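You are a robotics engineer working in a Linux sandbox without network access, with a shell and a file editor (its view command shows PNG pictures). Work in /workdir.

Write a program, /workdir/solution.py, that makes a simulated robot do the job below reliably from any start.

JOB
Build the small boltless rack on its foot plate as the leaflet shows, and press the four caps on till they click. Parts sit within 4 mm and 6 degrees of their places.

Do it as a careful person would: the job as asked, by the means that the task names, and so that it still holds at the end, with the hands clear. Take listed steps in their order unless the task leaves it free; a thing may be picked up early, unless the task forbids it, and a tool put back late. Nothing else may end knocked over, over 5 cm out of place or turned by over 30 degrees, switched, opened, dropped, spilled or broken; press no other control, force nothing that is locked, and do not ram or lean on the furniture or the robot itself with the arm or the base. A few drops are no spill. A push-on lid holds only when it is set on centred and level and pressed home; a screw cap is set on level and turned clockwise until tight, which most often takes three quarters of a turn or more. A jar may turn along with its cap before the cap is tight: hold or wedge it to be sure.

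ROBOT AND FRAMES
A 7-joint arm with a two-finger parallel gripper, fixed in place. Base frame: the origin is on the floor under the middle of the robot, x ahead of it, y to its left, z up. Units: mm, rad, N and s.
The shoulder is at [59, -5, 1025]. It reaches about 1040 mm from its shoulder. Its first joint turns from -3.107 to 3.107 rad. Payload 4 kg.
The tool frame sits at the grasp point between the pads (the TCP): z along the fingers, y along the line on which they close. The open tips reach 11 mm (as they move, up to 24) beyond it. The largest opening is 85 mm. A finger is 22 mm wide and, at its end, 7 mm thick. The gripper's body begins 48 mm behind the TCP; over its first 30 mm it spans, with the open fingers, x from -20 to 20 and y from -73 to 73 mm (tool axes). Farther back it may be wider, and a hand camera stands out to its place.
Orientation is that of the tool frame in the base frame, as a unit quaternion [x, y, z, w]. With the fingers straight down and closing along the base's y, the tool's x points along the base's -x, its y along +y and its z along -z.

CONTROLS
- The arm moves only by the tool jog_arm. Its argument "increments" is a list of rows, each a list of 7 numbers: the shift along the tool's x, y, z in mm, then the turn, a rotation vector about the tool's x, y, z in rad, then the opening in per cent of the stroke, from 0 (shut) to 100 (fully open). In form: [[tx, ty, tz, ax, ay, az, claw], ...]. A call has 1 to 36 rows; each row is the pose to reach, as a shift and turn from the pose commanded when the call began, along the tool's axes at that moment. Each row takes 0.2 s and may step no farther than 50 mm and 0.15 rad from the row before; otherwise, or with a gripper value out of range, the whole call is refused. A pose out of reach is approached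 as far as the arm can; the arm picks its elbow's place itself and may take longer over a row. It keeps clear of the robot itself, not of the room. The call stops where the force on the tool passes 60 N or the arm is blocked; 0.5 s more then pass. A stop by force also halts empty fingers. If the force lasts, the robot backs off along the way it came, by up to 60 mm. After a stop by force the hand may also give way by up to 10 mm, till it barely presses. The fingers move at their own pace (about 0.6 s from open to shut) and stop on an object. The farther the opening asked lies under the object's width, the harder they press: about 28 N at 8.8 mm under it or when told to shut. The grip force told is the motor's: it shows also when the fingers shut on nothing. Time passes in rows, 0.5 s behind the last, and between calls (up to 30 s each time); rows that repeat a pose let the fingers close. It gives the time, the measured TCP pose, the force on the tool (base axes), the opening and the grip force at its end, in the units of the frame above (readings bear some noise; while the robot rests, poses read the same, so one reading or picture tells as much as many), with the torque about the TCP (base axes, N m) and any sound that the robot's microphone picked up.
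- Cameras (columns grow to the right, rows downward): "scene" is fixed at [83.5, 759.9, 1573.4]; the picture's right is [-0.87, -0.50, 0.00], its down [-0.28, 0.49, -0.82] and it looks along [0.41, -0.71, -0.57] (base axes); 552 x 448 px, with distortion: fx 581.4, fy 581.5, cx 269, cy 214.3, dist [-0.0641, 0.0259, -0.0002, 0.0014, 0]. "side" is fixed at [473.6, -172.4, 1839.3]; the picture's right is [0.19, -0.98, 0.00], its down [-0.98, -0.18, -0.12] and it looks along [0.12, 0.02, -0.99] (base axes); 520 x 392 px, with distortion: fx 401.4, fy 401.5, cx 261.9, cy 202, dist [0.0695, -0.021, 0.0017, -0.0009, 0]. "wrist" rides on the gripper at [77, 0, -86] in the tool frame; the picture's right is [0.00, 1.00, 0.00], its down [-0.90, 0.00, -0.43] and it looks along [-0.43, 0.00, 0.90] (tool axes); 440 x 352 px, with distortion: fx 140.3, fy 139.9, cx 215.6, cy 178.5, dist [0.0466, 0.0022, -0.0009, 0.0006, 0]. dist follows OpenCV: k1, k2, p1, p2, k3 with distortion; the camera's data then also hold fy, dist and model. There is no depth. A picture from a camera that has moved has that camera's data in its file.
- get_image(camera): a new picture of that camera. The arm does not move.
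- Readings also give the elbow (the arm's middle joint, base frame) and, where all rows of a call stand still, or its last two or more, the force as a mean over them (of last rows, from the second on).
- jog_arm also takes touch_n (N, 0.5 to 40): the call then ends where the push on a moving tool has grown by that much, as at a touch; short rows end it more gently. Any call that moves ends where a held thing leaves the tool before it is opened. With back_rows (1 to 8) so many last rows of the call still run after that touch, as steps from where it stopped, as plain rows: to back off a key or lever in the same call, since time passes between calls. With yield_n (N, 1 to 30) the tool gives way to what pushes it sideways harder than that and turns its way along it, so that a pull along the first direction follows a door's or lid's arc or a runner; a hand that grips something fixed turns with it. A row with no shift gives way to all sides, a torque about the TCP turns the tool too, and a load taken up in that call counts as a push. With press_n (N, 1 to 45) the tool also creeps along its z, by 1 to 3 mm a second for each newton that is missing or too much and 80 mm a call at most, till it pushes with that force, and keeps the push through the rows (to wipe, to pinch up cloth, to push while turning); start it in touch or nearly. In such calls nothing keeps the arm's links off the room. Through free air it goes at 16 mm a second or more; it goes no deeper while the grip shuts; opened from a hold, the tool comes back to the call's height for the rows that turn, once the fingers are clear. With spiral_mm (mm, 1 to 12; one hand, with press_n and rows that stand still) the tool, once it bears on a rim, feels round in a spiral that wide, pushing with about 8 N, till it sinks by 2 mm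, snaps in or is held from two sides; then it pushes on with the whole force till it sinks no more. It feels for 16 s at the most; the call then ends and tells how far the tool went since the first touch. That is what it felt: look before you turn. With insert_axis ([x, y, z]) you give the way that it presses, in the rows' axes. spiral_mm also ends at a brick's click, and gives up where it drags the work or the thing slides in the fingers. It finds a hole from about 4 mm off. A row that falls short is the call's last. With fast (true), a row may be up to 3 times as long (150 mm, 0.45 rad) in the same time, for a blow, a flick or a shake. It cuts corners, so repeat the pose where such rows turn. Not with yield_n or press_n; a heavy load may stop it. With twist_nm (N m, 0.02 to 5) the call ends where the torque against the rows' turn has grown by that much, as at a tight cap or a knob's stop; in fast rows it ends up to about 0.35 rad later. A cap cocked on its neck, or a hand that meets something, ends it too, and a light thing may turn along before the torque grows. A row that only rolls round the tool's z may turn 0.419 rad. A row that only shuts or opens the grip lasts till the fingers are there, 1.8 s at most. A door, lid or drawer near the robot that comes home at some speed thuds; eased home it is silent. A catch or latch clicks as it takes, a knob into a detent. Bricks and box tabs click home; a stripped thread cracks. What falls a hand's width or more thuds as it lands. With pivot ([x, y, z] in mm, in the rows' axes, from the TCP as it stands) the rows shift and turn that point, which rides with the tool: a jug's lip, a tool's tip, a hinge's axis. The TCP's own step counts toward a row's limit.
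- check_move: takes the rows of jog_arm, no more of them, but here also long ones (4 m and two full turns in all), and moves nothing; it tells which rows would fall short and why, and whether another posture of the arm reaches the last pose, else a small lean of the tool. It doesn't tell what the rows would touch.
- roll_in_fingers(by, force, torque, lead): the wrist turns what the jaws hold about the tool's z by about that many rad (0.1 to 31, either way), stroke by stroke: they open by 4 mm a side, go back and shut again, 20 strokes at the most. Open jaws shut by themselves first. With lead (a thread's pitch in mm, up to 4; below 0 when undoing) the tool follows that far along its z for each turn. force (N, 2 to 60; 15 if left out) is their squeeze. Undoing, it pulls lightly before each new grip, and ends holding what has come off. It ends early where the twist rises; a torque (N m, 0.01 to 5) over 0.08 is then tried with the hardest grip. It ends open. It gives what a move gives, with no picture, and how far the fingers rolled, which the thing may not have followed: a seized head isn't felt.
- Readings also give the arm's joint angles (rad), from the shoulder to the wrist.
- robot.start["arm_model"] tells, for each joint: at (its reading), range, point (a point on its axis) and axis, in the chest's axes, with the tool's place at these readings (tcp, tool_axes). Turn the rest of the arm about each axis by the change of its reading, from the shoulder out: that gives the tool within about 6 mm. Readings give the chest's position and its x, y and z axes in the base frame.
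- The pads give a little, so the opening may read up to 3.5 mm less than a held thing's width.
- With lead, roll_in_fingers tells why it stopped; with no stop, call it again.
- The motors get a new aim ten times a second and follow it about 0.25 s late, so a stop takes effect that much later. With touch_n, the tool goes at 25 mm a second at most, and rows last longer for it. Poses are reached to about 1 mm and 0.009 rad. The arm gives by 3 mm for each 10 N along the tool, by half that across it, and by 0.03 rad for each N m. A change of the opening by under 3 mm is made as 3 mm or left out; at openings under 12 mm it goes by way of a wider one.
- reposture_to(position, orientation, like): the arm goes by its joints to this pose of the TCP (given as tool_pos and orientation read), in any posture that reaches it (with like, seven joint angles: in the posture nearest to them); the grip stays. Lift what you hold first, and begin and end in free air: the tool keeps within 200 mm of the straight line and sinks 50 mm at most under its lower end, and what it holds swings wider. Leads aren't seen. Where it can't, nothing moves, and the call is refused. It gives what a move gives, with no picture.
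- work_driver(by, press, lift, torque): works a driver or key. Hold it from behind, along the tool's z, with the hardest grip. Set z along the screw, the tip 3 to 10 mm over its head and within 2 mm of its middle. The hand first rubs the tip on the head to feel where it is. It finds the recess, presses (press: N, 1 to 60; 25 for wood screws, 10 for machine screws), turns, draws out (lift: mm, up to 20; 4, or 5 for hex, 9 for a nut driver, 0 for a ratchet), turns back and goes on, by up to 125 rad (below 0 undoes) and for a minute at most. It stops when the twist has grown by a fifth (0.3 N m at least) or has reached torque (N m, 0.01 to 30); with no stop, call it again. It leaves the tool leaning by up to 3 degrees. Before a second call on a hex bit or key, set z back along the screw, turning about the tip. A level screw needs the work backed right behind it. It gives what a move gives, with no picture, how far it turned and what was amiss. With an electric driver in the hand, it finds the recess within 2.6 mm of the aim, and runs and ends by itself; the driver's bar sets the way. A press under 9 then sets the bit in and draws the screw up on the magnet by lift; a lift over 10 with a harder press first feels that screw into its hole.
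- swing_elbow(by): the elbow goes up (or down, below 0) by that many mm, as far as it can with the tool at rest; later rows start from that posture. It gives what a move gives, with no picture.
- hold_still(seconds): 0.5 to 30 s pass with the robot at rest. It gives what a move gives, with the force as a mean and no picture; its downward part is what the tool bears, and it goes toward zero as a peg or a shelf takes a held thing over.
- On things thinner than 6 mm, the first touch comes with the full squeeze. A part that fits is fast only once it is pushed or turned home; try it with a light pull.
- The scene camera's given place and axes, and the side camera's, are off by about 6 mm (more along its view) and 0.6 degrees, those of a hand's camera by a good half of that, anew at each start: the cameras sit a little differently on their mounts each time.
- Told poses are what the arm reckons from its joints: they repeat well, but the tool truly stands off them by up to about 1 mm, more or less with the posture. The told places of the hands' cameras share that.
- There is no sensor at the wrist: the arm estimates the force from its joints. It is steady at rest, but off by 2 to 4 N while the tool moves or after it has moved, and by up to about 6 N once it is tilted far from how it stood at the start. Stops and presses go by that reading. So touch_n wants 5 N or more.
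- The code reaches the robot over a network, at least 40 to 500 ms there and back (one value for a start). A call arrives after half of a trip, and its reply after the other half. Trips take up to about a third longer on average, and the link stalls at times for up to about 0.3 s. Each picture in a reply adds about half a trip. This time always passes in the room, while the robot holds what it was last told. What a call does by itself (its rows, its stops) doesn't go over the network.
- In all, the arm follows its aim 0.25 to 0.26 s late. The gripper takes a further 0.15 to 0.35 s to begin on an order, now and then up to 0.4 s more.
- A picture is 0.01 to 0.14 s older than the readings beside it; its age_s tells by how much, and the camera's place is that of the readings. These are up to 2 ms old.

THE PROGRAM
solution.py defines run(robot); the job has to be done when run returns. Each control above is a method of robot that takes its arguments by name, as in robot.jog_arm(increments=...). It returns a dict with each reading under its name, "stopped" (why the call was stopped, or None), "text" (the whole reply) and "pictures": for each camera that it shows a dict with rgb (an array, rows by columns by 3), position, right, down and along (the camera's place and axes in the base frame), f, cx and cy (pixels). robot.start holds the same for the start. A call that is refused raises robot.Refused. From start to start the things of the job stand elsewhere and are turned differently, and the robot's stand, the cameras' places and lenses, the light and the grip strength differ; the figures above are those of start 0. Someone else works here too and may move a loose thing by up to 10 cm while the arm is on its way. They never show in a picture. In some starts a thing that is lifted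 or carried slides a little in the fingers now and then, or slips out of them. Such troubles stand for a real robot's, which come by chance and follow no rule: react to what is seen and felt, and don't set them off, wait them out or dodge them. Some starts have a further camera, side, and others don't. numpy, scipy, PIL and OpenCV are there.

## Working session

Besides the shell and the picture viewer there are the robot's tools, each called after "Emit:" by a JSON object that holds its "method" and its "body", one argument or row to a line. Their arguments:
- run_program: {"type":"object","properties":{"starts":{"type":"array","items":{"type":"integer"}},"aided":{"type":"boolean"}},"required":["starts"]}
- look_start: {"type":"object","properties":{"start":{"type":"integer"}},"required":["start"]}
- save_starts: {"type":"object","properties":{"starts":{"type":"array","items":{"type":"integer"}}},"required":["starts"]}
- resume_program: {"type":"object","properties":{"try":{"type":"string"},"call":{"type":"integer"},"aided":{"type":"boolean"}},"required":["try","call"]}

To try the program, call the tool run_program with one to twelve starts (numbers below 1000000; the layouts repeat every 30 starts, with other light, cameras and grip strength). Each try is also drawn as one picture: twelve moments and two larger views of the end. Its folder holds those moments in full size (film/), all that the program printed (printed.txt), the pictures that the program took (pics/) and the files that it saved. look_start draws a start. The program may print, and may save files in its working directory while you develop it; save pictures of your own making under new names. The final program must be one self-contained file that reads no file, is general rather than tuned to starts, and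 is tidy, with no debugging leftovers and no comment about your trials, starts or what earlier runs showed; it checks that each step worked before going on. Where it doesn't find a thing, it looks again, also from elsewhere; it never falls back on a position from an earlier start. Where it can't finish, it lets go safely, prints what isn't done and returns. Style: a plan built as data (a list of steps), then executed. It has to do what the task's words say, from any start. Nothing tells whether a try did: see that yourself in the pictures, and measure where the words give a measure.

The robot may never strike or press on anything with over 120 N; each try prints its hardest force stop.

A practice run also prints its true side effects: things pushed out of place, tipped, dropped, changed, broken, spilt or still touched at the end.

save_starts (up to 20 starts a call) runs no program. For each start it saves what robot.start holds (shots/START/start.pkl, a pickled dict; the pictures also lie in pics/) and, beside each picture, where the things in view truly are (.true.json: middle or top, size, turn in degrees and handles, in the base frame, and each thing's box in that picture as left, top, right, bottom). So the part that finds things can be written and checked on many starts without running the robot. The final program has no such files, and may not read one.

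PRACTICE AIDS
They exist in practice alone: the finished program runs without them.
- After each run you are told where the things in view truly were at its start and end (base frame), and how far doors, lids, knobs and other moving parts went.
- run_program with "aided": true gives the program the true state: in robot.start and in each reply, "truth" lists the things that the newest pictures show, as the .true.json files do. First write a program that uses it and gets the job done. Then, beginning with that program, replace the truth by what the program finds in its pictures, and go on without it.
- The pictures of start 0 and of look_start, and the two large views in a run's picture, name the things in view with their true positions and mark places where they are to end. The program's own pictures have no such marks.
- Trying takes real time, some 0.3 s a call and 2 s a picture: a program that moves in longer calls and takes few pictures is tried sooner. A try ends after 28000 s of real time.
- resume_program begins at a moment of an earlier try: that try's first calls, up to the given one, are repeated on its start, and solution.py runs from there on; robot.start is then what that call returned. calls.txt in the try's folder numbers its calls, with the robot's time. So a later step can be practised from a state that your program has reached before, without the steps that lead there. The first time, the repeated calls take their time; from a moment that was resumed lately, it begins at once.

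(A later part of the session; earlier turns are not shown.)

Emit:
{"method": "run_program", "body": {
  "starts": [262,263,264,265,266,267,268,269,270,271,272,273]
}}

```text
start 262: the program ran to its end; ended at 2723 s after 823 calls; force stops 0; side effects: rk cap1 on the floor; picture: runs/046_start262/film.png
truly, at the start (base frame, mm): rack foot plate middle [768.0, -156.0, 761.0], turned 84.0 degrees; rack post middle [537.0, 96.0, 820.0], turned -134.0 degrees; rack post middle [559.0, 14.0, 820.0], turned -50.0 degrees; rack post middle [678.0, 255.0, 820.0], turned 36.0 degrees; rack post middle [634.0, 72.0, 750.0], turned 139.0 degrees; rack beam middle [517.0, -349.0, 752.0], turned 88.0 degrees; rack beam middle [592.0, -428.0, 752.0], turned -90.0 degrees; rack deck middle [787.0, -515.0, 758.0], turned -51.0 degrees; post cap middle [768.0, 333.0, 748.0], turned -71.0 degrees; post cap middle [614.0, 217.0, 748.0], turned -16.0 degrees; post cap middle [588.0, 168.0, 748.0], turned 97.0 degrees; post cap middle [661.0, 62.0, 748.0], turned 39.0 degrees
truly, at the end (base frame, mm): rack foot plate middle [768.0, -156.0, 761.0], turned 84.0 degrees; rack post middle [814.0, -282.0, 832.0], turned 85.0 degrees; rack post middle [695.0, -268.0, 832.0], turned -96.0 degrees; rack post middle [840.0, -43.0, 832.0], turned 84.0 degrees; rack post middle [721.0, -30.0, 832.0], turned -96.0 degrees; rack beam middle [826.0, -163.0, 863.0], turned 84.0 degrees; rack beam middle [709.0, -149.0, 863.0], turned -96.0 degrees; rack deck middle [767.0, -156.0, 885.0], turned -96.0 degrees; post cap middle [840.0, -43.0, 909.0], turned -97.0 degrees; post cap middle [186.0, -247.0, 8.0], turned -176.0 degrees; post cap middle [696.0,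 -268.0, 909.0], turned -7.0 degrees; post cap middle [815.0, -282.0, 909.0], turned 85.0 degrees
set cap 3 on: the part fell out of the fingers
set cap 4 on: no loose cap was found
set cap 4 on: no loose cap was found
set cap 4 on: no loose cap was found
set cap 4 on: no loose cap was found
set cap 4 on: no loose cap was found
set cap 4 on: no loose cap was found
set cap 4 on: no loose cap was found
set cap 4 on: no loose cap was found
set cap 4 on: no loose cap was found
set cap 4 on: no loose cap was found
Not done: set cap 4 on, press cap 1 home, press cap 2 home, press cap 3 home, press cap 4 home

start 263: the program ran to its end; ended at 834 s after 292 calls; force stops 0; side effects: none; picture: runs/046_start263/film.png
truly, at the start (base frame, mm): rack foot plate middle [581.0, -144.0, 761.0], turned 7.0 degrees; rack post middle [635.0, 33.0, 820.0], turned 31.0 degrees; rack post middle [509.0, 287.0, 820.0], turned 101.0 degrees; rack post middle [375.0, 166.0, 820.0], turned 65.0 degrees; rack post middle [394.0, -133.0, 820.0], turned 80.0 degrees; rack beam middle [578.0, -305.0, 752.0], turned 173.0 degrees; rack beam middle [402.0, -492.0, 752.0], turned 84.0 degrees; rack deck middle [627.0, -580.0, 758.0], turned 151.0 degrees; post cap middle [515.0, 155.0, 748.0], turned -5.0 degrees; post cap middle [814.0, 135.0, 748.0], turned 145.0 degrees; post cap middle [392.0, 97.0, 748.0], turned -71.0 degrees; post cap middle [493.0, 67.0, 748.0], turned -105.0 degrees
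truly, at the end (base frame, mm): rack foot plate middle [581.0, -144.0, 761.0], turned 7.0 degrees; rack post middle [470.0, -218.0, 832.0], turned 7.0 degrees; rack post middle [692.0, -69.0, 832.0], turned 7.0 degrees; rack post middle [454.0, -99.0, 832.0], turned 7.0 degrees; rack post middle [707.0, -188.0, 832.0], turned -173.0 degrees; rack beam middle [589.0, -203.0, 863.0], turned -173.0 degrees; rack beam middle [574.0, -84.0, 863.0], turned -173.0 degrees; rack deck middle [581.0, -144.0, 885.0], turned -173.0 degrees; post cap middle [692.0, -69.0, 908.0], turned 8.0 degrees; post cap middle [455.0, -98.0, 909.0], turned 7.0 degrees; post cap middle [470.0, -218.0, 908.0], turned -84.0 degrees; post cap middle [707.0, -188.0, 908.0], turned 8.0 degrees; post holder middle [623.0, 130.0, 760.0], turned -90.0 degrees
The rack is built and its four caps have clicked home.

start 264: the program ran to its end; ended at 1876 s after 587 calls; force stops 0; side effects: none; picture: runs/046_start264/film.png
truly, at the start (base frame, mm): rack foot plate middle [563.0, -185.0, 761.0], turned 93.0 degrees; rack post middle [665.0, -38.0, 750.0], turned 2.0 degrees; rack post middle [536.0, 79.0, 820.0], turned -179.0 degrees; rack post middle [368.0, 1.0, 820.0], turned 3.0 degrees; rack post middle [451.0, 228.0, 820.0], turned 137.0 degrees; rack beam middle [496.0, -558.0, 752.0], turned -94.0 degrees; rack beam middle [407.0, -409.0, 752.0], turned -111.0 degrees; rack deck middle [635.0, -524.0, 758.0], turned -105.0 degrees; post cap middle [370.0, 155.0, 748.0], turned 108.0 degrees; post cap middle [381.0, -85.0, 748.0], turned 100.0 degrees; post cap middle [476.0, 111.0, 748.0], turned -17.0 degrees; post cap middle [406.0, -189.0, 748.0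], turned -119.0 degrees; post holder middle [663.0, 116.0, 760.0], turned -100.0 degrees
truly, at the end (base frame, mm): rack foot plate middle [563.0, -185.0, 761.0], turned 93.0 degrees; rack post middle [496.0, -69.0, 832.0], turned 93.0 degrees; rack post middle [616.0, -62.0, 832.0], turned 93.0 degrees; rack post middle [509.0, -308.0, 832.0], turned 93.0 degrees; rack post middle [629.0, -301.0, 832.0], turned 93.0 degrees; rack beam middle [503.0, -188.0, 863.0], turned -87.0 degrees; rack beam middle [623.0, -182.0, 863.0], turned -87.0 degrees; rack deck middle [564.0, -184.0, 885.0], turned -87.0 degrees; post cap middle [629.0, -301.0, 909.0], turned -177.0 degrees; post cap middle [616.0, -62.0, 908.0], turned 95.0 degrees; post cap middle [497.0, -69.0, 909.0], turned 2.0 degrees; post cap middle [509.0, -307.0, 909.0], turned 93.0 degrees
hook in beam 2: the part fell out of the fingers
hook in beam 2: the part fell out of the fingers
set cap 1 on: the part fell out of the fingers
set cap 3 on: the cap is not where it was
set cap 3 on: the part fell out of the fingers
The rack is built and its four caps have clicked home.

start 265: the program ran to its end; ended at 1101 s after 390 calls; force stops 0; side effects: none; picture: runs/046_start265/film.png
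truly, at the start (base frame, mm): rack foot plate middle [597.0, -198.0, 761.0], turned 23.0 degrees; rack post middle [539.0, 38.0, 820.0], turned -26.0 degrees; rack post middle [587.0, -39.0, 759.0], turned -5.0 degrees; rack post middle [711.0, 224.0, 820.0], turned -179.0 degrees; rack post middle [551.0, 127.0, 820.0], turned 102.0 degrees; rack beam middle [539.0, -482.0, 752.0], turned -92.0 degrees; rack beam middle [453.0, -505.0, 752.0], turned 112.0 degrees; rack deck middle [725.0, -530.0, 758.0], turned -137.0 degrees; post cap middle [476.0, 313.0, 748.0], turned -16.0 degrees; post cap middle [467.0, 75.0, 748.0], turned 47.0 degrees; post cap middle [502.0, -29.0, 749.0], turned -95.0 degrees; post cap middle [414.0, 104.0, 748.0], turned -84.0 degrees; post holder middle [677.0, 51.0, 760.0], turned -106.0 degrees
truly, at the end (base frame, mm): rack foot plate middle [597.0, -198.0, 761.0], turned 23.0 degrees; rack post middle [684.0, -96.0, 832.0], turned -157.0 degrees; rack post middle [463.0, -188.0, 832.0], turned 23.0 degrees; rack post middle [510.0, -299.0, 832.0], turned -157.0 degrees; rack post middle [731.0, -207.0, 832.0], turned -157.0 degrees; rack beam middle [574.0, -142.0, 863.0], turned 23.0 degrees; rack beam middle [620.0, -253.0, 863.0], turned -158.0 degrees; rack deck middle [597.0, -198.0, 885.0], turned -157.0 degrees; post cap middle [684.0, -97.0, 908.0], turned -68.0 degrees; post cap middle [463.0, -189.0, 909.0], turned -67.0 degrees; post cap middle [730.0, -207.0, 908.0], turned 23.0 degrees; post cap middle [510.0, -299.0, 909.0], turned -157.0 degrees
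stand post 3: the part fell out of the fingers
The rack is built and its four caps have clicked home.

start 266: the program ran to its end; ended at 827 s after 298 calls; force stops 0; side effects: none; picture: runs/046_start266/film.png
truly, at the start (base frame, mm): rack foot plate middle [567.0, -184.0, 761.0], turned 79.0 degrees; rack post middle [492.0, 74.0, 820.0], turned -12.0 degrees; rack post middle [395.0, -42.0, 820.0], turned 7.0 degrees; rack post middle [582.0, 212.0, 820.0], turned 61.0 degrees; rack post middle [651.0, 54.0, 836.0], turned -128.0 degrees; rack beam middle [546.0, -524.0, 752.0], turned 122.0 degrees; rack beam middle [407.0, -509.0, 752.0], turned -98.0 degrees; rack deck middle [798.0, -523.0, 758.0], turned 120.0 degrees; post cap middle [398.0, 187.0, 748.0], turned 120.0 degrees; post cap middle [437.0, 39.0, 748.0], turned 62.0 degrees; post cap middle [521.0, 251.0, 748.0], turned 84.0 degrees; post cap middle [381.0, -94.0, 748.0], turned -31.0 degrees; post holder middle [599.0, 71.0, 760.0], turned -97.0 degrees
truly, at the end (base frame, mm): rack foot plate middle [567.0, -184.0, 761.0], turned 79.0 degrees; rack post middle [486.0, -290.0, 832.0], turned -101.0 degrees; rack post middle [531.0, -55.0, 832.0], turned 79.0 degrees; rack post middle [649.0, -77.0, 832.0], turned 79.0 degrees; rack post middle [604.0, -313.0, 832.0], turned -101.0 degrees; rack beam middle [509.0, -173.0, 863.0], turned 79.0 degrees; rack beam middle [627.0, -195.0, 863.0], turned -101.0 degrees; rack deck middle [568.0, -184.0, 885.0], turned 79.0 degrees; post cap middle [649.0, -77.0, 909.0], turned 169.0 degrees; post cap middle [486.0, -290.0, 909.0], turned -11.0 degrees; post cap middle [604.0, -313.0, 908.0], turned 79.0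 degrees; post cap middle [531.0, -55.0, 909.0], turned -100.0 degrees; post holder middle [599.0, 71.0, 760.0], turned -97.0 degrees
The rack is built and its four caps have clicked home.

start 267: the program ran to its end; ended at 863 s after 333 calls; force stops 0; side effects: none; picture: runs/046_start267/film.png
truly, at the start (base frame, mm): rack foot plate middle [736.0, -172.0, 761.0], turned 97.0 degrees; rack post middle [566.0, 108.0, 820.0], turned -64.0 degrees; rack post middle [874.0, -133.0, 820.0], turned 115.0 degrees; rack post middle [655.0, 38.0, 820.0], turned -83.0 degrees; rack post middle [773.0, 229.0, 820.0], turned -171.0 degrees; rack beam middle [588.0, -479.0, 752.0], turned -104.0 degrees; rack beam middle [553.0, -203.0, 752.0], turned -76.0 degrees; rack deck middle [795.0, -479.0, 758.0], turned 25.0 degrees; post cap middle [701.0, 27.0, 748.0], turned 61.0 degrees; post cap middle [634.0, 121.0, 748.0], turned 165.0 degrees; post cap middle [561.0, -20.0, 748.0], turned -165.0 degrees; post cap middle [596.0, 196.0, 748.0], turned -2.0 degrees
truly, at the end (base frame, mm): rack foot plate middle [736.0, -172.0, 761.0], turned 97.0 degrees; rack post middle [691.0, -298.0, 832.0], turned -83.0 degrees; rack post middle [809.0, -284.0, 832.0], turned 97.0 degrees; rack post middle [782.0, -47.0, 832.0], turned -83.0 degrees; rack post middle [662.0, -61.0, 832.0], turned 97.0 degrees; rack beam middle [795.0, -165.0, 863.0], turned -83.0 degrees; rack beam middle [677.0, -180.0, 863.0], turned -83.0 degrees; rack deck middle [736.0, -172.0, 885.0], turned 97.0 degrees; post cap middle [782.0, -47.0, 908.0], turned 97.0 degrees; post cap middle [809.0, -284.0, 908.0], turned 97.0 degrees; post cap middle [662.0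, -61.0, 908.0], turned 97.0 degrees; post cap middle [691.0, -298.0, 908.0], turned -83.0 degrees
set cap 4 on: the cap is not where it was
The rack is built and its four caps have clicked home.

start 268: the program ran to its end; ended at 1073 s after 418 calls; force stops 0; side effects: none; picture: runs/046_start268/film.png
truly, at the start (base frame, mm): rack foot plate middle [527.0, 167.0, 761.0], turned -49.0 degrees; rack post middle [341.0, 579.0, 820.0], turned 164.0 degrees; rack post middle [645.0, 352.0, 820.0], turned -39.0 degrees; rack post middle [455.0, 404.0, 820.0], turned 44.0 degrees; rack post middle [250.0, 264.0, 820.0], turned -158.0 degrees; rack beam middle [734.0, -84.0, 752.0], turned -49.0 degrees; rack beam middle [719.0, -137.0, 752.0], turned -44.0 degrees; rack deck middle [867.0, -6.0, 758.0], turned 142.0 degrees; post cap middle [249.0, 464.0, 748.0], turned 155.0 degrees; post cap middle [566.0, 637.0, 748.0], turned 163.0 degrees; post cap middle [452.0, 57.0, 748.0], turned 62.0 degrees; post cap middle [635.0, 280.0, 748.0], turned -51.0 degrees; post holder middle [366.0, 370.0, 760.0], turned -36.0 degrees; rack leaflet middle [773.0, 448.0, 873.0], turned -43.0 degrees
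truly, at the end (base frame, mm): rack foot plate middle [527.0, 168.0, 761.0], turned -49.0 degrees; rack post middle [651.0, 117.0, 832.0], turned 131.0 degrees; rack post middle [404.0, 218.0, 832.0], turned -49.0 degrees; rack post middle [493.0, 297.0, 832.0], turned -49.0 degrees; rack post middle [561.0, 38.0, 832.0], turned 131.0 degrees; rack beam middle [483.0, 129.0, 863.0], turned -49.0 degrees; rack beam middle [572.0, 208.0, 863.0], turned -49.0 degrees; rack deck middle [528.0, 169.0, 885.0], turned 131.0 degrees; post cap middle [651.0, 117.0, 908.0], turned 131.0 degrees; post cap middle [404.0, 218.0, 909.0], turned -49.0 degrees; post cap middle [561.0, 39.0, 909.0], turned -139.0 degrees; post cap middle [494.0, 297.0, 908.0], turned -49.0 degrees
set cap 4 on: the cap would not go in
The rack is built and its four caps have clicked home.

start 269: the program ran to its end; ended at 779 s after 295 calls; force stops 0; side effects: none; picture: runs/046_start269/film.png
truly, at the start (base frame, mm): rack foot plate middle [601.0, -267.0, 761.0], turned 89.0 degrees; rack post middle [723.0, -185.0, 820.0], turned 113.0 degrees; rack post middle [529.0, 63.0, 820.0], turned 96.0 degrees; rack post middle [680.0, 163.0, 820.0], turned 140.0 degrees; rack post middle [509.0, 137.0, 820.0], turned 147.0 degrees; rack beam middle [492.0, -543.0, 752.0], turned -110.0 degrees; rack beam middle [363.0, -585.0, 752.0], turned 78.0 degrees; rack deck middle [685.0, -642.0, 758.0], turned -43.0 degrees; post cap middle [464.0, -82.0, 748.0], turned 33.0 degrees; post cap middle [417.0, 129.0, 748.0], turned 26.0 degrees; post cap middle [390.0, -28.0, 748.0], turned -65.0 degrees; post cap middle [412.0, -100.0, 748.0], turned 70.0 degrees; post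 holder middle [623.0, 30.0, 760.0], turned -90.0 degrees
truly, at the end (base frame, mm): rack foot plate middle [601.0, -267.0, 761.0], turned 89.0 degrees; rack post middle [659.0, -387.0, 832.0], turned 89.0 degrees; rack post middle [662.0, -148.0, 832.0], turned 89.0 degrees; rack post middle [539.0, -385.0, 832.0], turned 89.0 degrees; rack post middle [542.0, -146.0, 832.0], turned 89.0 degrees; rack beam middle [541.0, -266.0, 863.0], turned -91.0 degrees; rack beam middle [660.0, -267.0, 863.0], turned 89.0 degrees; rack deck middle [601.0, -266.0, 885.0], turned -91.0 degrees; post cap middle [662.0, -148.0, 908.0], turned -90.0 degrees; post cap middle [659.0, -387.0, 908.0], turned 89.0 degrees; post cap middle [539.0, -385.0, 908.0], turned 180.0 degrees; post cap middle [542.0, -146.0, 908.0], turned -1.0 degrees; post holder middle [623.0, 30.0, 760.0], turned -90.0 degrees
The rack is built and its four caps have clicked home.

start 270: the program ran to its end; ended at 842 s after 310 calls; force stops 0; side effects: none; picture: runs/046_start270/film.png
truly, at the start (base frame, mm): rack foot plate middle [672.0, -153.0, 761.0], turned -97.0 degrees; rack post middle [841.0, -146.0, 820.0], turned -162.0 degrees; rack post middle [662.0, 55.0, 820.0], turned -134.0 degrees; rack post middle [575.0, 115.0, 837.0], turned 174.0 degrees; rack post middle [592.0, 185.0, 820.0], turned -102.0 degrees; rack beam middle [625.0, -441.0, 752.0], turned -108.0 degrees; rack beam middle [554.0, -451.0, 752.0], turned 92.0 degrees; rack deck middle [760.0, -479.0, 758.0], turned -92.0 degrees; post cap middle [568.0, 48.0, 748.0], turned 141.0 degrees; post cap middle [581.0, 116.0, 748.0], turned 49.0 degrees; post cap middle [507.0, -72.0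, 748.0], turned -21.0 degrees; post cap middle [930.0, 100.0, 748.0], turned 76.0 degrees
truly, at the end (base frame, mm): rack foot plate middle [672.0, -153.0, 761.0], turned -97.0 degrees; rack post middle [627.0, -27.0, 832.0], turned 83.0 degrees; rack post middle [746.0, -41.0, 832.0], turned -97.0 degrees; rack post middle [598.0, -264.0, 832.0], turned 83.0 degrees; rack post middle [717.0, -279.0, 832.0], turned -97.0 degrees; rack beam middle [613.0, -145.0, 863.0], turned 83.0 degrees; rack beam middle [732.0, -160.0, 863.0], turned 83.0 degrees; rack deck middle [673.0, -152.0, 885.0], turned -97.0 degrees; post cap middle [598.0, -264.0, 909.0], turned 83.0 degrees; post cap middle [746.0, -42.0, 908.0], turned 83.0 degrees; post cap middle [717.0, -279.0, 908.0], turned 83.0 degrees; post cap middle [627.0, -27.0, 908.0], turned 173.0 degrees
The rack is built and its four caps have clicked home.

start 271: the program ran to its end; ended at 935 s after 299 calls; force stops 0; side effects: none; picture: runs/046_start271/film.png
truly, at the start (base frame, mm): rack foot plate middle [602.0, -265.0, 761.0], turned 179.0 degrees; rack post middle [730.0, 128.0, 820.0], turned 88.0 degrees; rack post middle [452.0, -92.0, 820.0], turned -86.0 degrees; rack post middle [509.0, 202.0, 820.0], turned 48.0 degrees; rack post middle [716.0, -144.0, 820.0], turned -93.0 degrees; rack beam middle [513.0, -653.0, 752.0], turned -71.0 degrees; rack beam middle [401.0, -443.0, 752.0], turned 97.0 degrees; rack deck middle [689.0, -536.0, 758.0], turned 60.0 degrees; post cap middle [645.0, -82.0, 748.0], turned -146.0 degrees; post cap middle [519.0, 0.0, 748.0], turned -165.0 degrees; post cap middle [529.0, 109.0, 748.0], turned -94.0 degrees; post cap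 middle [556.0, 52.0, 748.0], turned -165.0 degrees; post holder middle [673.0, 30.0, 760.0], turned -90.0 degrees
truly, at the end (base frame, mm): rack foot plate middle [602.0, -265.0, 761.0], turned 179.0 degrees; rack post middle [483.0, -204.0, 832.0], turned -1.0 degrees; rack post middle [721.0, -326.0, 832.0], turned -1.0 degrees; rack post middle [722.0, -206.0, 832.0], turned 179.0 degrees; rack post middle [482.0, -324.0, 832.0], turned 179.0 degrees; rack beam middle [602.0, -205.0, 863.0], turned -1.0 degrees; rack beam middle [601.0, -325.0, 863.0], turned 179.0 degrees; rack deck middle [602.0, -265.0, 885.0], turned 0.0 degrees; post cap middle [721.0, -206.0, 908.0], turned -90.0 degrees; post cap middle [483.0, -204.0, 908.0], turned 179.0 degrees; post cap middle [483.0, -324.0, 909.0], turned -91.0 degrees; post cap middle [720.0, -326.0, 908.0], turned -90.0 degrees; post holder middle [673.0, 30.0, 760.0], turned -90.0 degrees
The rack is built and its four caps have clicked home.

start 272: the program ran to its end; ended at 833 s after 309 calls; force stops 0; side effects: none; picture: runs/046_start272/film.png
truly, at the start (base frame, mm): rack foot plate middle [555.0, -137.0, 761.0], turned -62.0 degrees; rack post middle [499.0, 118.0, 820.0], turned 107.0 degrees; rack post middle [584.0, 151.0, 820.0], turned -139.0 degrees; rack post middle [437.0, 191.0, 756.0], turned 85.0 degrees; rack post middle [775.0, 179.0, 820.0], turned -79.0 degrees; rack beam middle [514.0, -437.0, 752.0], turned -95.0 degrees; rack beam middle [462.0, -471.0, 752.0], turned -97.0 degrees; rack deck middle [679.0, -476.0, 758.0], turned -53.0 degrees; post cap middle [802.0, 272.0, 748.0], turned 39.0 degrees; post cap middle [766.0, 118.0, 748.0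], turned 76.0 degrees; post cap middle [579.0, 213.0, 748.0], turned 131.0 degrees; post cap middle [473.0, 299.0, 748.0], turned 91.0 degrees; post holder middle [673.0, 130.0, 760.0], turned -90.0 degrees
truly, at the end (base frame, mm): rack foot plate middle [555.0, -137.0, 761.0], turned -62.0 degrees; rack post middle [665.0, -215.0, 832.0], turned 118.0 degrees; rack post middle [559.0, -271.0, 832.0], turned -62.0 degrees; rack post middle [446.0, -60.0, 832.0], turned 118.0 degrees; rack post middle [552.0, -4.0, 832.0], turned -62.0 degrees; rack beam middle [503.0, -165.0, 863.0], turned -62.0 degrees; rack beam middle [609.0, -109.0, 863.0], turned -62.0 degrees; rack deck middle [556.0, -137.0, 885.0], turned -62.0 degrees; post cap middle [446.0, -61.0, 908.0], turned -62.0 degrees; post cap middle [552.0, -5.0, 908.0], turned 118.0 degrees; post cap middle [558.0, -271.0, 909.0], turned 118.0 degrees; post cap middle [665.0, -215.0, 909.0], turned 28.0 degrees; post holder middle [673.0, 130.0, 760.0], turned -90.0 degrees
The rack is built and its four caps have clicked home.

start 273: the program ran to its end; ended at 1013 s after 350 calls; force stops 0; side effects: none; picture: runs/046_start273/film.png
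truly, at the start (base frame, mm): rack foot plate middle [575.0, -122.0, 761.0], turned -102.0 degrees; rack post middle [613.0, 159.0, 836.0], turned 163.0 degrees; rack post middle [724.0, -156.0, 820.0], turned 151.0 degrees; rack post middle [731.0, -32.0, 820.0], turned 49.0 degrees; rack post middle [455.0, 99.0, 820.0], turned -102.0 degrees; rack beam middle [565.0, -468.0, 752.0], turned 87.0 degrees; rack beam middle [485.0, -489.0, 752.0], turned -85.0 degrees; rack deck middle [729.0, -399.0, 758.0], turned -13.0 degrees; post cap middle [775.0, 121.0, 748.0], turned -62.0 degrees; post cap middle [509.0, 229.0, 748.0], turned -103.0 degrees; post cap middle [431.0, 253.0, 748.0], turned 162.0 degrees; post cap middle [500.0, -319.0, 748.0], turned -4.0 degrees
truly, at the end (base frame, mm): rack foot plate middle [575.0, -122.0, 761.0], turned -102.0 degrees; rack post middle [659.0, -17.0, 832.0], turned 78.0 degrees; rack post middle [492.0, -227.0, 832.0], turned -102.0 degrees; rack post middle [541.0, 7.0, 832.0], turned 78.0 degrees; rack post middle [609.0, -252.0, 832.0], turned -102.0 degrees; rack beam middle [517.0, -110.0, 863.0], turned 78.0 degrees; rack beam middle [634.0, -135.0, 863.0], turned -102.0 degrees; rack deck middle [575.0, -122.0, 885.0], turned 78.0 degrees; post cap middle [541.0, 7.0, 908.0], turned -101.0 degrees; post cap middle [659.0, -17.0, 909.0], turned -103.0 degrees; post cap middle [492.0, -226.0, 908.0], turned 79.0 degrees; post cap middle [609.0, -252.0, 908.0], turned -12.0 degrees
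stand post 3: the part fell out of the fingers
The rack is built and its four caps have clicked home.
```

View /workdir/runs/046_start262/film.png

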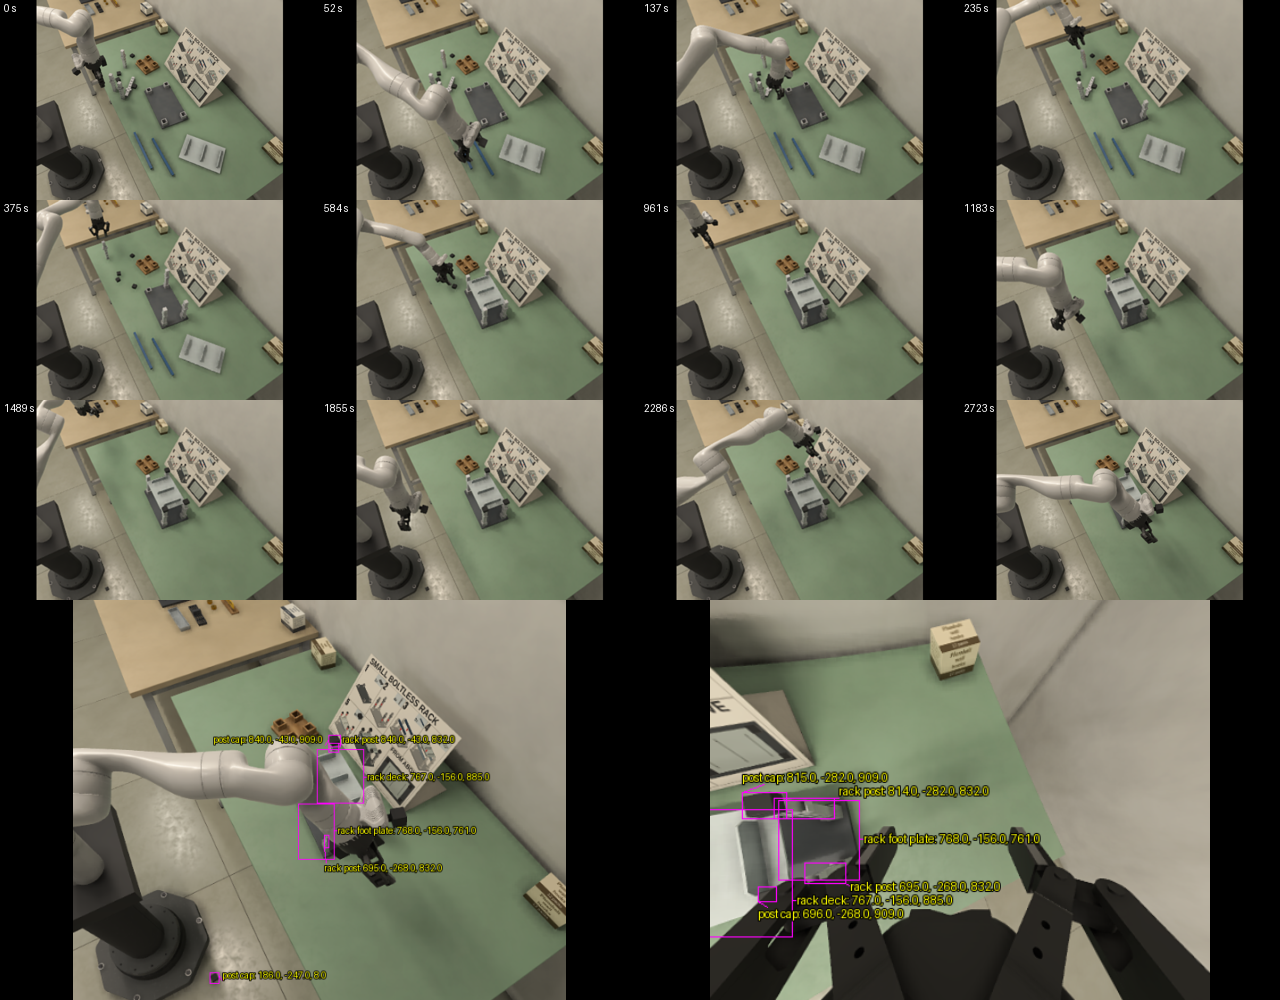

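```bash
cd /workdir && ls runs/046_start262 | head; grep -n -iE "left the tool|thud|heard" runs/046_start262/calls.txt | head -20 | cut -c1-300; sed -n 1,5p runs/046_start262/calls.txt | cut -c1-300; cat src/e_plan.py
```

```text
calls.txt
film
film.png
pics
printed.txt
solution.py
1 1.5 s jog_arm
2 9.5 s reposture_to
3 11.0 s jog_arm
4 17.1 s jog_arm
5 17.5 s get_image
# ---------------------------------------------------------------- grips and paths

UPPER_ARM, FOREARM, HAND_LENGTH = 420.8, 314.4, 309.5
CAMERA_PLACE = np.array([77.0, 0, -86])
FACING_OUT = np.diag([1.0, -1, -1])
MAX_LEAN, END_OPENING = 1.17, 30
METRIC = np.array([600, 1, 1, 250, 250, 200])

# G is the tool's pose in the part's frame, contact the point between the pads, and roll a small turn about that point
# for the pick alone; final tells a move onto the rack from one onto the table.
Grips = namedtuple('Grips', 'G width contact cost')
Move = namedtuple('Move', 'part G width contact roll opening rise goal final')


@functools.cache
def hand_points(opening):
    """Points on the hand at an opening, and the room that each should keep."""
    fingers = finger_boxes(opening)
    groups = [(skin(fingers[:4], 7.5), 0), (skin(fingers[4:], 14), 2),
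              (skin(body_boxes(opening) + CAMERA_BOXES, 18), 4)]
    return np.concatenate([p for p, _ in groups]), np.concatenate([np.full(len(p), r) for p, r in groups])


@functools.cache
def grips(shape):
    """All the tool poses, in a shape's frame, in which the pads can hold it."""
    places = {
        POST: [(axis, 20, (0, 0, z)) for axis in (0, 1) for z in (148, 136, 80, 50, 20)] + [(1, 20, (0, 0, 115))],
        BEAM: [(axis, width, (x, 0, 12)) for axis, width in ((1, 12), (2, 24)) for x in (0, -30, 30, -60, 60, -88, 88)],
        DECK: [(0, 3, (x, y, 24)) for x in (0, -85.3, 85.3) for y in (0, -20, 20, -38, 38)],
        CAP: [(axis, width, (0, 0, 8.5)) for axis, width in ((0, 27), (1, 27), (2, 17))]}[shape]
    depths = {POST: (-3, 2, 8, 16), BEAM: (-4.6, -2.2, 0, 4, 9), DECK: (0, 5, 10), CAP: (-6, -3, 0, 3, 5.5)}[shape]
    solid, body = Boxes([(np.eye(4), shape.solid)]), Boxes([(np.eye(4), shape.boxes if shape is DECK else shape.solid)])
    pad = np.array([(x, 0, -z) for x in centred(-11, 11, 2.2) for z in centred(0, 37, 2.2)])
    rows = []
    for (axis, width, contact), sign, depth in itertools.product(places, (1, -1), depths):
        closing, first = sign * np.eye(3)[axis], np.eye(3)[(axis + 1) % 3]
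        tip = tip_reach(width)
        along = np.array([turn(closing, angle) @ first for angle in np.arange(32) * np.pi / 16])
        G = np.array([pose(np.c_[np.cross(closing, z), closing, z], contact - z * (tip - depth)) for z in along])
        free = solid.distance(each(G, hand_points(width + 2)[0]), 5).min(1) > 0.5
        hand = Boxes([(np.eye(4), np.array(body_boxes(width) + CAMERA_BOXES))])
        free &= hand.distance(each(np.linalg.inv(G), shape.points), 5).min(1) > 3
        area = (body.distance(each(G, pad + tip * Z), 1) < 0).sum(1) * 2.2 ** 2
        rows += [(g, width, contact, 200 / a) for g, a in zip(G[free], area[free]) if a > 95]
    return Grips(*(np.array(column, float) for column in zip(*rows)))


@functools.cache
def end_grips():
    """Tool poses, in the deck's frame, in which the pads hold an end of its sheet by the faces; each with a cost."""
    rows = []
    for end, side, yaw, closing in itertools.product((-1, 1), (-35, 0, 35), 0.25 * np.arange(-3, 4), (Z, -Z)):
        along = turn(Z, yaw) @ X * -end
        tips = np.array([end * (89 + 11 * abs(math.sin(yaw))), side, SHEET_LEVEL])
        G = pose(np.c_[np.cross(closing, along), closing, along], tips - along * tip_reach(3))
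        rows.append((G, abs(np.cross(tips, along)[2]) / 40 + abs(yaw)))
    return [np.array(column) for column in zip(*rows)]


def hang(tool, G):
    """How far a tool pose must be raised for a deck in the end grip G to reach no deeper than its ribs did."""
    return tool[2, 3] - apply(tool @ inv(G), DECK.corners)[:, 2].min() - 35


def resting_poses(shape):
    """The ways in which a shape can be set down on the table to be gripped anew, each with a cost."""
    upright, over = [(np.eye(3), 0)], [(turn(X, np.pi), 1)]
    sideways, on_end = ([(turn(axis, sign * np.pi / 2), 1) for sign in (-1, 1)] for axis in (X, Y))
    lies = {POST: upright + sideways + [(turn(Y, sign * (np.pi / 2 - 0.08)), 1.5) for sign in (-1, 1)],
            BEAM: upright + sideways + over + on_end,
            DECK: upright,
            CAP: upright + sideways + over + on_end}[shape]
    poses = []
    for (R, cost), yaw in itertools.product(lies, np.arange(12) * np.pi / 6):
        T = pose(turn(Z, yaw) @ R) @ shift(-shape.middle)
        poses.append((raised(T, TABLE - apply(T, shape.corners)[:, 2].min()), cost))
    return poses


class Planner:
    """Chooses grips and paths that the arm can reach and that keep clear of the parts."""

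    def __init__(self, shoulder, parts):
        self.shoulder, self.parts = shoulder, parts
        self.visited, self.tried = [], []  # where the part in work has lain, and the tool poses used on it

    def posture(self, Ts):
        """Joint angles with the elbow up, the distance of the wrist, and the places of elbow and wrist."""
        wrist = Ts[:, :3, 3] - HAND_LENGTH * Ts[:, :3, 2]
        w = wrist - self.shoulder
        span = np.linalg.norm(w, axis=1)
        q1 = np.arctan2(w[:, 1], w[:, 0])
        q4 = np.arccos(np.clip((span ** 2 - UPPER_ARM ** 2 - FOREARM ** 2) / (2 * UPPER_ARM * FOREARM), -1, 1))
        q2 = np.arccos(w[:, 2] / span) - np.arctan2(FOREARM * np.sin(q4), UPPER_ARM + FOREARM * np.cos(q4))
        zero = np.zeros_like(q1)
        out, left = np.c_[np.cos(q1), np.sin(q1), zero], np.c_[-np.sin(q1), np.cos(q1), zero]
        forearm = out * np.sin(q2 + q4)[:, None] + Z * np.cos(q2 + q4)[:, None]
        M = np.stack([np.cross(left, forearm), left, forearm], 1) @ Ts[:, :3, :3] * (-1, -1, 1)
        q = np.c_[q1, q2, zero, q4, -np.arctan2(M[:, 1, 2], M[:, 0, 2]), np.arccos(np.clip(M[:, 2, 2], -1, 1)),
                  -np.arctan2(M[:, 2, 1], -M[:, 2, 0])]
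        return q, span, wrist - FOREARM * forearm, wrist

    def strain(self, Ts):
        """How awkward tool poses are for the arm; infinite where it cannot safely take them."""
        q, span, _, _ = self.posture(Ts)
        q = np.c_[q[:, :4], np.abs(q[:, 4:])]
        lean = np.arccos(np.clip(-Ts[:, 2, 2], -1, 1))
        cost = (2 * ramp(span, 680, 728) ** 2 + ramp(q[:, 1], 0.3, 0.1) + ramp(q[:, 5], 0.7, 0.3)
                + ramp(q[:, 5], 1.7, 1.95) + 0.1 * q[:, 6] + ramp(q[:, 6], 2.1, 2.8) + ramp(q[:, 4], 1.0, 2.0))
        able = ((span < 728) & (q[:, 1] > 0.02) & (q[:, 3] < 2.4) & (q[:, 4] < 2.0) & (q[:, 5] > 0.28)
                & (q[:, 5] < 1.95) & (q[:, 6] < 2.8) & (lean < MAX_LEAN))
        return np.where(able, cost + 0.8 * lean ** 2, np.inf)

    def room(self, *left_out):
        """The solid boxes of all known parts but the given ones."""
        return Boxes([(p.T, p.shape.solid) for p in self.parts if p not in left_out])

    def clearance(self, Ts, opening, room, load=None):
        """Least distance of hand, arm and load (points in the tool frame) from the room and the table."""
        points, keep = hand_points(round(opening))
        if load is not None:
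            points, keep = np.r_[points, load], np.r_[keep, np.zeros(len(load))]
        points = each(Ts, points)
        hand = (np.minimum(room.distance(points, 30), points[..., 2] - TABLE + 0.5) - keep).min(1)
        _, _, elbow, wrist = self.posture(Ts)
        links = np.concatenate([each(Ts, -np.outer(spaced(190, HAND_LENGTH, 30), Z)), np.stack(
            [wrist + (elbow - wrist) * share for share in np.linspace(0.1, 0.7, 7)], 1)], 1)
        return np.minimum(hand, np.minimum(room.distance(links, 90), links[..., 2] - TABLE).min(1) - 60)

    def polar(self, point):
        """Bearing and radius of a point from the shoulder."""
        p = point - self.shoulder
        return math.atan2(p[1], p[0]), math.hypot(*p[:2])

    def coordinates(self, T):
        """Bearing, radius, height, two angles of lean and the roll of a tool pose."""
        bearing, radius = self.polar(T[:3, 3])
        R = turn(Z, -bearing) @ T[:3, :3]
        lean = aligning(-Z, R[:, 2])
        upright = lean.T @ R
        return np.r_[bearing, radius, T[2, 3], rotvec(lean)[:2], math.atan2(upright[1, 0], upright[0, 0])]

    def poses(self, coordinates):
        """The tool poses that have these coordinates."""
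        bearing, radius, height, lean_x, lean_y, roll = np.atleast_2d(coordinates).T
        R = (Rotation.from_rotvec(np.outer(bearing, Z)) * Rotation.from_rotvec(np.c_[lean_x, lean_y, 0 * roll])
             * Rotation.from_rotvec(np.outer(roll, Z)))
        Ts = np.tile(np.eye(4), (len(roll), 1, 1))
        Ts[:, :3, :3] = R.as_matrix() @ FACING_OUT
        Ts[:, :3, 3] = np.c_[self.shoulder[:2] + radius[:, None] * np.c_[np.cos(bearing), np.sin(bearing)], height]
        return Ts

    def route(self, start, goal, opening, room, load=None):
        """Corners (as coordinates) of a short free path between two tool poses, or None.

        The room to spare must grow with the way from either end, least of all on the way straight up.
        """
        a, b = self.coordinates(start), self.coordinates(goal)
        at_a, at_b = (min(c, 0.7 * c) for c in self.clearance(np.array([start, goal]), opening, room, load))

        def length(p, q):
            return np.linalg.norm((q - p) * METRIC, axis=-1)

        def allowed(path):
            Ts = self.poses(path)
            good = np.isfinite(self.strain(Ts)) | (np.minimum(length(path, a), length(path, b)) < 30)
            from_a, from_b = (np.linalg.norm((path - end) * METRIC * (1, 1, 0.08, 1, 1, 1), axis=1) for end in (a, b))
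            need = np.minimum(18, np.minimum(at_a + 0.15 * from_a, at_b + 0.15 * from_b)) - 1
            good[good] = self.clearance(Ts[good], opening, room, load) > need[good]
            return good

        def free(p, q):
            path = np.linspace(p, q, math.ceil(length(p, q) / 14) + 1)
            Ts = self.poses(path)
            smooth = np.abs(np.diff(self.posture(Ts)[0][:, 6])).max(initial=0) < 1
            return smooth and allowed(path[::4]).all() and allowed(path).all()

        def vias(end):
            options = np.array([[end[0], end[1] - pull, end[2] + rise, *turned]
                                for rise in (30, 70, 120, 180, 240, 310) for pull in (0, 60, 140, 240)
                                for turned in (end[3:], (0, -0.4, end[5] / 2), (0, -0.8, end[5] / 2))])
            return np.r_[[end], options[allowed(options)]]

        outs, ins = vias(a), vias(b)
        out_free = functools.cache(lambda i: i == 0 or free(a, outs[i]))
        in_free = functools.cache(lambda j: j == 0 or free(ins[j], b))
        cost = length(outs, a)[:, None] + length(outs[:, None], ins[None]) + length(ins, b)[None]
        cost += 0.5 * (outs[:, None, 2] + ins[None, :, 2])
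        tries = 0
        for i, j in zip(*np.unravel_index(np.argsort(cost, None), cost.shape)):
            if out_free(i) and in_free(j):
                if free(outs[i], ins[j]):
                    return [a] + [outs[i]] * int(i > 0) + [ins[j]] * int(j > 0) + [b]
                tries += 1
                if tries > 700:
                    break
        return None

    def viewpoints(self, point, height, opening):
        """Free tool poses from which the camera sees a point aslant, from its right and from its left."""
        bearing, radius = self.polar(point)
        for side in (-1, 1):
            options = np.array([(bearing + side * 120 / radius, radius - back, point[2] + height + more, 0, -lean, 0)
                                for more in (0, 30, 60, 100, 140, 190)
                                for back, lean in ((0, -0.2), (40, 0), (80, 0), (110, 0.3), (150, 0.6))])
            Ts = self.poses(options)
            cost = self.strain(Ts) + options[:, 2] / 60
            cost[self.clearance(Ts, opening, self.room()) < 22] = np.inf
            if np.isfinite(cost.min()):
                yield Ts[cost.argmin()]

    def pressing_pose(self, cap):
        """The tool pose in which the tips of the shut fingers bear on the middle of a cap."""
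        top = apply(cap.T, CAP.high * Z)
        Ts = self.poses([(self.polar(top)[0], 0, 0, 0, -lean, roll)
                         for lean in (0, 0.1, 0.2, 0.3, 0.4, 0.6) for roll in (0, -1.5, 1.5)])
        corners = each(Ts, [(x, y, tip_reach(0)) for x in (-11, 11) for y in (-7.5, 7.5)])
        lowest = corners[..., 2] < corners[..., 2].min(1, keepdims=True) + 0.5
        Ts[:, :3, 3] += top - (corners * lowest[..., None]).sum(1) / lowest.sum(1, keepdims=True)
        cost = self.strain(raised(Ts, 15)) + self.strain(raised(Ts, -15)) + 1.5 * np.abs(Ts[:, :2, 2]).sum(1)
        cost[self.clearance(raised(Ts, 3), 0, self.room(cap)) < 2] = np.inf
        return Ts[cost.argmin()] if np.isfinite(cost.min()) else None

    @staticmethod
    def rise(shape, T, tool):
        """How far the open hand must go up from its grip to be well clear of the part."""
        return max(45.0, apply(T, shape.corners)[:, 2].max() - tool[2, 3] + 50)

    def approachable(self, part, T, tool, width, slacks, least_rise=0.0):
        """The widest opening with which the hand can come down on a part at pose T, or None."""
        rise = max(least_rise, self.rise(part.shape, T, tool))
        column = np.array([raised(tool, h) for h in spaced(0, rise, 12)])
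        if not np.isfinite(self.strain(column)).all():
            return None
        room = self.room(part)
        if self.clearance(column[:1], width, room)[0] < 1.5:
            return None
        itself = Boxes([(T, part.shape.solid)])
        for slack in slacks:
            opening = max(13, width + 2 * slack)
            if self.clearance(column, opening, room).min() > 1.5 and \
                    itself.distance(each(column, hand_points(round(opening))[0]), 5).min() > 0.5:
                return opening
        return None

    def liftable(self, part):
        """Whether nothing lies on a part."""
        room, points = self.room(part), apply(part.T, part.shape.points)
        return all(room.distance(points + h * Z, 5).min() > -3 for h in (8, 16, 24, 32))

    def holding_cost(self, shape, T, g):
        """Cost of each grip for a part at pose T: the arm's strain, the weight's leverage and earlier tries of it."""
        tools = T @ g.G
        lever = np.linalg.norm(((g.contact - shape.middle) @ T[:3, :3].T)[:, :2], axis=1)
        repeats = sum((np.linalg.norm(tools[:, :3, 3] - past[:3, 3], axis=1) < 40)
                      & (np.linalg.norm(tools[:, :3, :3] - past[:3, :3], axis=(1, 2)) < 0.75) for past in self.tried)
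        return self.strain(tools) + lever / 70 + 2 * repeats

    def picks(self, part):
        """The grips that the arm can take on a part, with their rolls and costs.

        A hand that is rolled or turned a little gets farther, and the part squares itself as the fingers close.
        """
        g, rows = grips(part.shape), []
        twists = [(g.G[:, :3, 0] * angle, abs(angle)) for angle in 0.08 * np.arange(-6, 7)]
        if part.shape is CAP:
            up = np.tile(part.T[2, :3], (len(g.G), 1))
            twists += [(up * angle, abs(angle) / 2) for angle in (-0.4, -0.2, 0.2, 0.4)]
        for twist, size in twists:
            R = Rotation.from_rotvec(twist).as_matrix()
            rolls = np.tile(np.eye(4), (len(R), 1, 1))
            rolls[:, :3, :3], rolls[:, :3, 3] = R, g.contact - np.einsum('nij,nj->ni', R, g.contact)
            rolled = g._replace(G=rolls @ g.G)
            costs = self.holding_cost(part.shape, part.T, rolled) + 0.3 * self.strain(raised(part.T @ rolled.G, 50))
            able = np.flatnonzero(np.isfinite(costs))
            rows.append((able, rolls[able], (costs + g.cost)[able] + 3 * (size > 0) + 15 * size))
        return [np.concatenate(column) for column in zip(*rows)]

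    def place_costs(self, shape, goal, hover):
        """Cost of each grip at a goal; the camera should see the foot and the slots of a post."""
        g = grips(shape)
        cost = self.holding_cost(shape, goal, g) + 0.3 * self.strain(raised(goal @ g.G, hover))
        if shape is POST:
            offset = (g.G[:, :3, :3] @ CAMERA_PLACE + g.G[:, :3, 3])[:, :2]
            cost += 2 * ramp((offset * unit(g.G[:, :2, 0])).sum(1), 70, 10) + np.abs(g.contact[:, 2] - 134) / 25
            cost += 0.8 * np.abs(g.G[:, 1, 1])
        return cost

    def options(self, part, goals, hover, final):
        """Yields (cost, move) for ways to bring a part to one of the goals, each given as (pose, cost).

        The cheapest come first, and no grip comes more than three times.
        """
        g = grips(part.shape)
        chosen, rolls, pick = self.picks(part)
        tools = part.T @ rolls @ g.G[chosen]
        costs = np.array([pick + extra + (self.place_costs(part.shape, goal, hover) if final else
                                          self.holding_cost(part.shape, goal, g))[chosen] for goal, extra in goals])
        opening = functools.cache(lambda j: self.approachable(
            part, part.T, tools[j], g.width[chosen[j]], (11, 7, 4, 2.5)))
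        placeable = functools.cache(lambda i, k: self.approachable(
            part, goals[i][0], goals[i][0] @ g.G[k], g.width[k], (3.5,), hover))
        order = np.unravel_index(np.argsort(costs, None)[:np.isfinite(costs).sum()], costs.shape)
        offered = Counter()
        for i, j in itertools.islice(((i, j) for i, j in zip(*order) if offered[chosen[j]] < 3 and opening(j)), 3000):
            if placeable(i, k := chosen[j]):
                offered[k] += 1
                yield costs[i, j], Move(part, g.G[k], g.width[k], g.contact[k], rolls[j], opening(j),
                                        self.rise(part.shape, part.T, tools[j]), goals[i][0], final)

    def connected(self, options, hover):
        """The first of the options whose part can also be carried from where it is to its goal."""
        for cost, move in itertools.islice(options, 18):
            part = move.part
            start, end = raised(part.T @ move.roll @ move.G, 30), raised(move.goal @ move.G, hover)
            if self.route(start, end, move.width, self.room(part), apply(inv(move.G), part.shape.points)):
                return cost, move
        return np.inf, None

    def free_spots(self, part, table, count=5):
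        """Places on the table with most room round them, well within reach."""
        inland = ndimage.distance_transform_edt(table)[::5, ::5] * CELL
        xy = FLOOR_PLAN[::5, ::5]
        radius = np.linalg.norm(xy - self.shoulder[:2], axis=2)
        room = self.room(part)
        space = np.min([room.distance(at_height(xy, TABLE + z), 170) for z in (10, 60)], 0)
        size = np.linalg.norm(part.shape.high[:2])
        score = np.minimum(np.minimum(space, 1.5 * inland - 30), 130 + size) - 0.25 * np.abs(radius - 540)
        score -= 0.04 * np.linalg.norm(xy - part.centre[:2], axis=2)
        spots = []
        for _ in range(count):
            spots.append(xy[np.unravel_index(score.argmax(), score.shape)])
            score[np.linalg.norm(xy - spots[-1], axis=2) < 90] = -np.inf
        return spots

    def free_rests(self, part, table):
        """Poses in which a part can rest on the table clear of the others, each with a cost."""
        room = self.room(part)
        rests = [(shift((*spot, 0)) @ T, cost)
                 for spot in self.free_spots(part, table) for T, cost in resting_poses(part.shape)]
        return [(T, cost) for T, cost in rests if room.distance(apply(T, part.shape.points)).min() > 25]

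    def refuges(self, part, in_hand, width, table):
        """Yields the poses in which the held part can be set down, the handiest first."""
        rests = self.free_rests(part, table)
        costs = [self.strain(T[None] @ inv(in_hand))[0] + cost + gap(T, part.T)[1] for T, cost in rests]
        for k in np.argsort(costs):
            T = rests[k][0]
            if np.isfinite(costs[k]) and self.approachable(part, T, T @ inv(in_hand), width, (3.5,), 20):
                yield T

    def way_aside(self, part, table):
        """A move that brings a part to a free spot on the table, or None."""
        rests = self.free_rests(part, table)
        return self.connected(self.options(part, rests, 20, False), 20)[1] if rests else None

    def straddles(self, deck, T):
        """Yields (cost, index, tool) for the end grips on a deck at pose T, with the hand tipped up to clear the table.

        The open hand slides on along its fingers, and the deck squares itself in them as it is lifted.
        """
        (G, costs), room = end_grips(), self.room(deck)
        down = -np.sign((T @ G)[:, 2, 1])
        for slope in (0.45, 0.62, 0.75):
            tools = T @ G @ np.array([about(15 * Z, turn(X, -slope * sign)) for sign in down])
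            ways = np.array([tools @ shift(-back * Z) for back in (0, 25, 50)] + [raised(tools, h) for h in (60, 160)])
            strain = np.mean([self.strain(way) for way in ways], 0)
            for k in np.flatnonzero(np.isfinite(strain)):
                if self.clearance(ways[:, k], END_OPENING, room).min() > 1.5:
                    yield strain[k] + costs[k] + 4 * slope, k, tools[k]

    def way_over(self, deck, table):
        """A move that takes a deck which lies upside down by one end and leaves it right way up, or None."""
        rests = self.free_rests(deck, table)
        places = [place for T, _ in rests for place in self.straddles(deck, raised(T, 17))]
        pairs = [(cost + more, k, pick, place) for cost, k, pick in self.straddles(deck, deck.T)
                 for more, j, place in places if j == k]
        offered = Counter()
        for _, k, pick, place in sorted(pairs, key=lambda pair: pair[0]):
            offered[k] += 1
            G = end_grips()[0][k]
            if offered[k] <= 3 and self.route(raised(pick, hang(pick, G) + 15), raised(place, hang(place, G) + 15), 3,
                                              self.room(deck), apply(inv(G), DECK.points)):
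                return Move(deck, G, 3, apply(G, 15 * Z), inv(deck.T) @ pick @ inv(G), END_OPENING, 45,
                            place @ inv(G), False)
        return None

    def stopovers(self, part, goals, hover, table):
        """Resting poses on the table, each with the cost of going on from there to a goal."""
        shape, g = part.shape, grips(part.shape)
        tips = np.array([(x, 0, 24) for x in (-11, 11)])
        onward = np.min([self.place_costs(shape, goal, hover) + extra for goal, extra in goals], 0) + g.cost
        stops = [(T, cost) for T, cost in self.free_rests(part, table)
                 if not any(np.less(gap(T, past), (70, 0.3)).all() for past in self.visited)]
        if not stops:
            return []
        hold = np.array([np.where(each(T @ g.G, tips)[..., 2].min(1) > TABLE + 1,
                                  self.holding_cost(shape, T, g) + cost / 2, np.inf) for T, cost in stops])
        rest = (hold + onward).min(1)
        rest = np.minimum(rest, (hold + (hold + rest[:, None]).min(0) + g.cost).min(1) + 5)
        return [(T, cost + more) for (T, cost), more in zip(stops, rest) if np.isfinite(more)]

    def choose(self, parts, goals, hover, table):
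        """The best next move to bring one of the parts to a goal, by way of the table if need be."""
        parts = [p for p in parts if self.liftable(p)] or parts
        best = min((self.connected(self.options(p, goals, hover, True), hover) for p in parts),
                   key=lambda option: option[0], default=(np.inf, None))
        for part in parts if best[0] > 8 else ():
            stops = self.stopovers(part, goals, hover, table)
            cost, move = self.connected(self.options(part, stops, 20, False), 20) if stops else (np.inf, None)
            best = min(best, (cost + 2 + 4 * len(self.visited), move), key=lambda option: option[0])
        return best[1]
```

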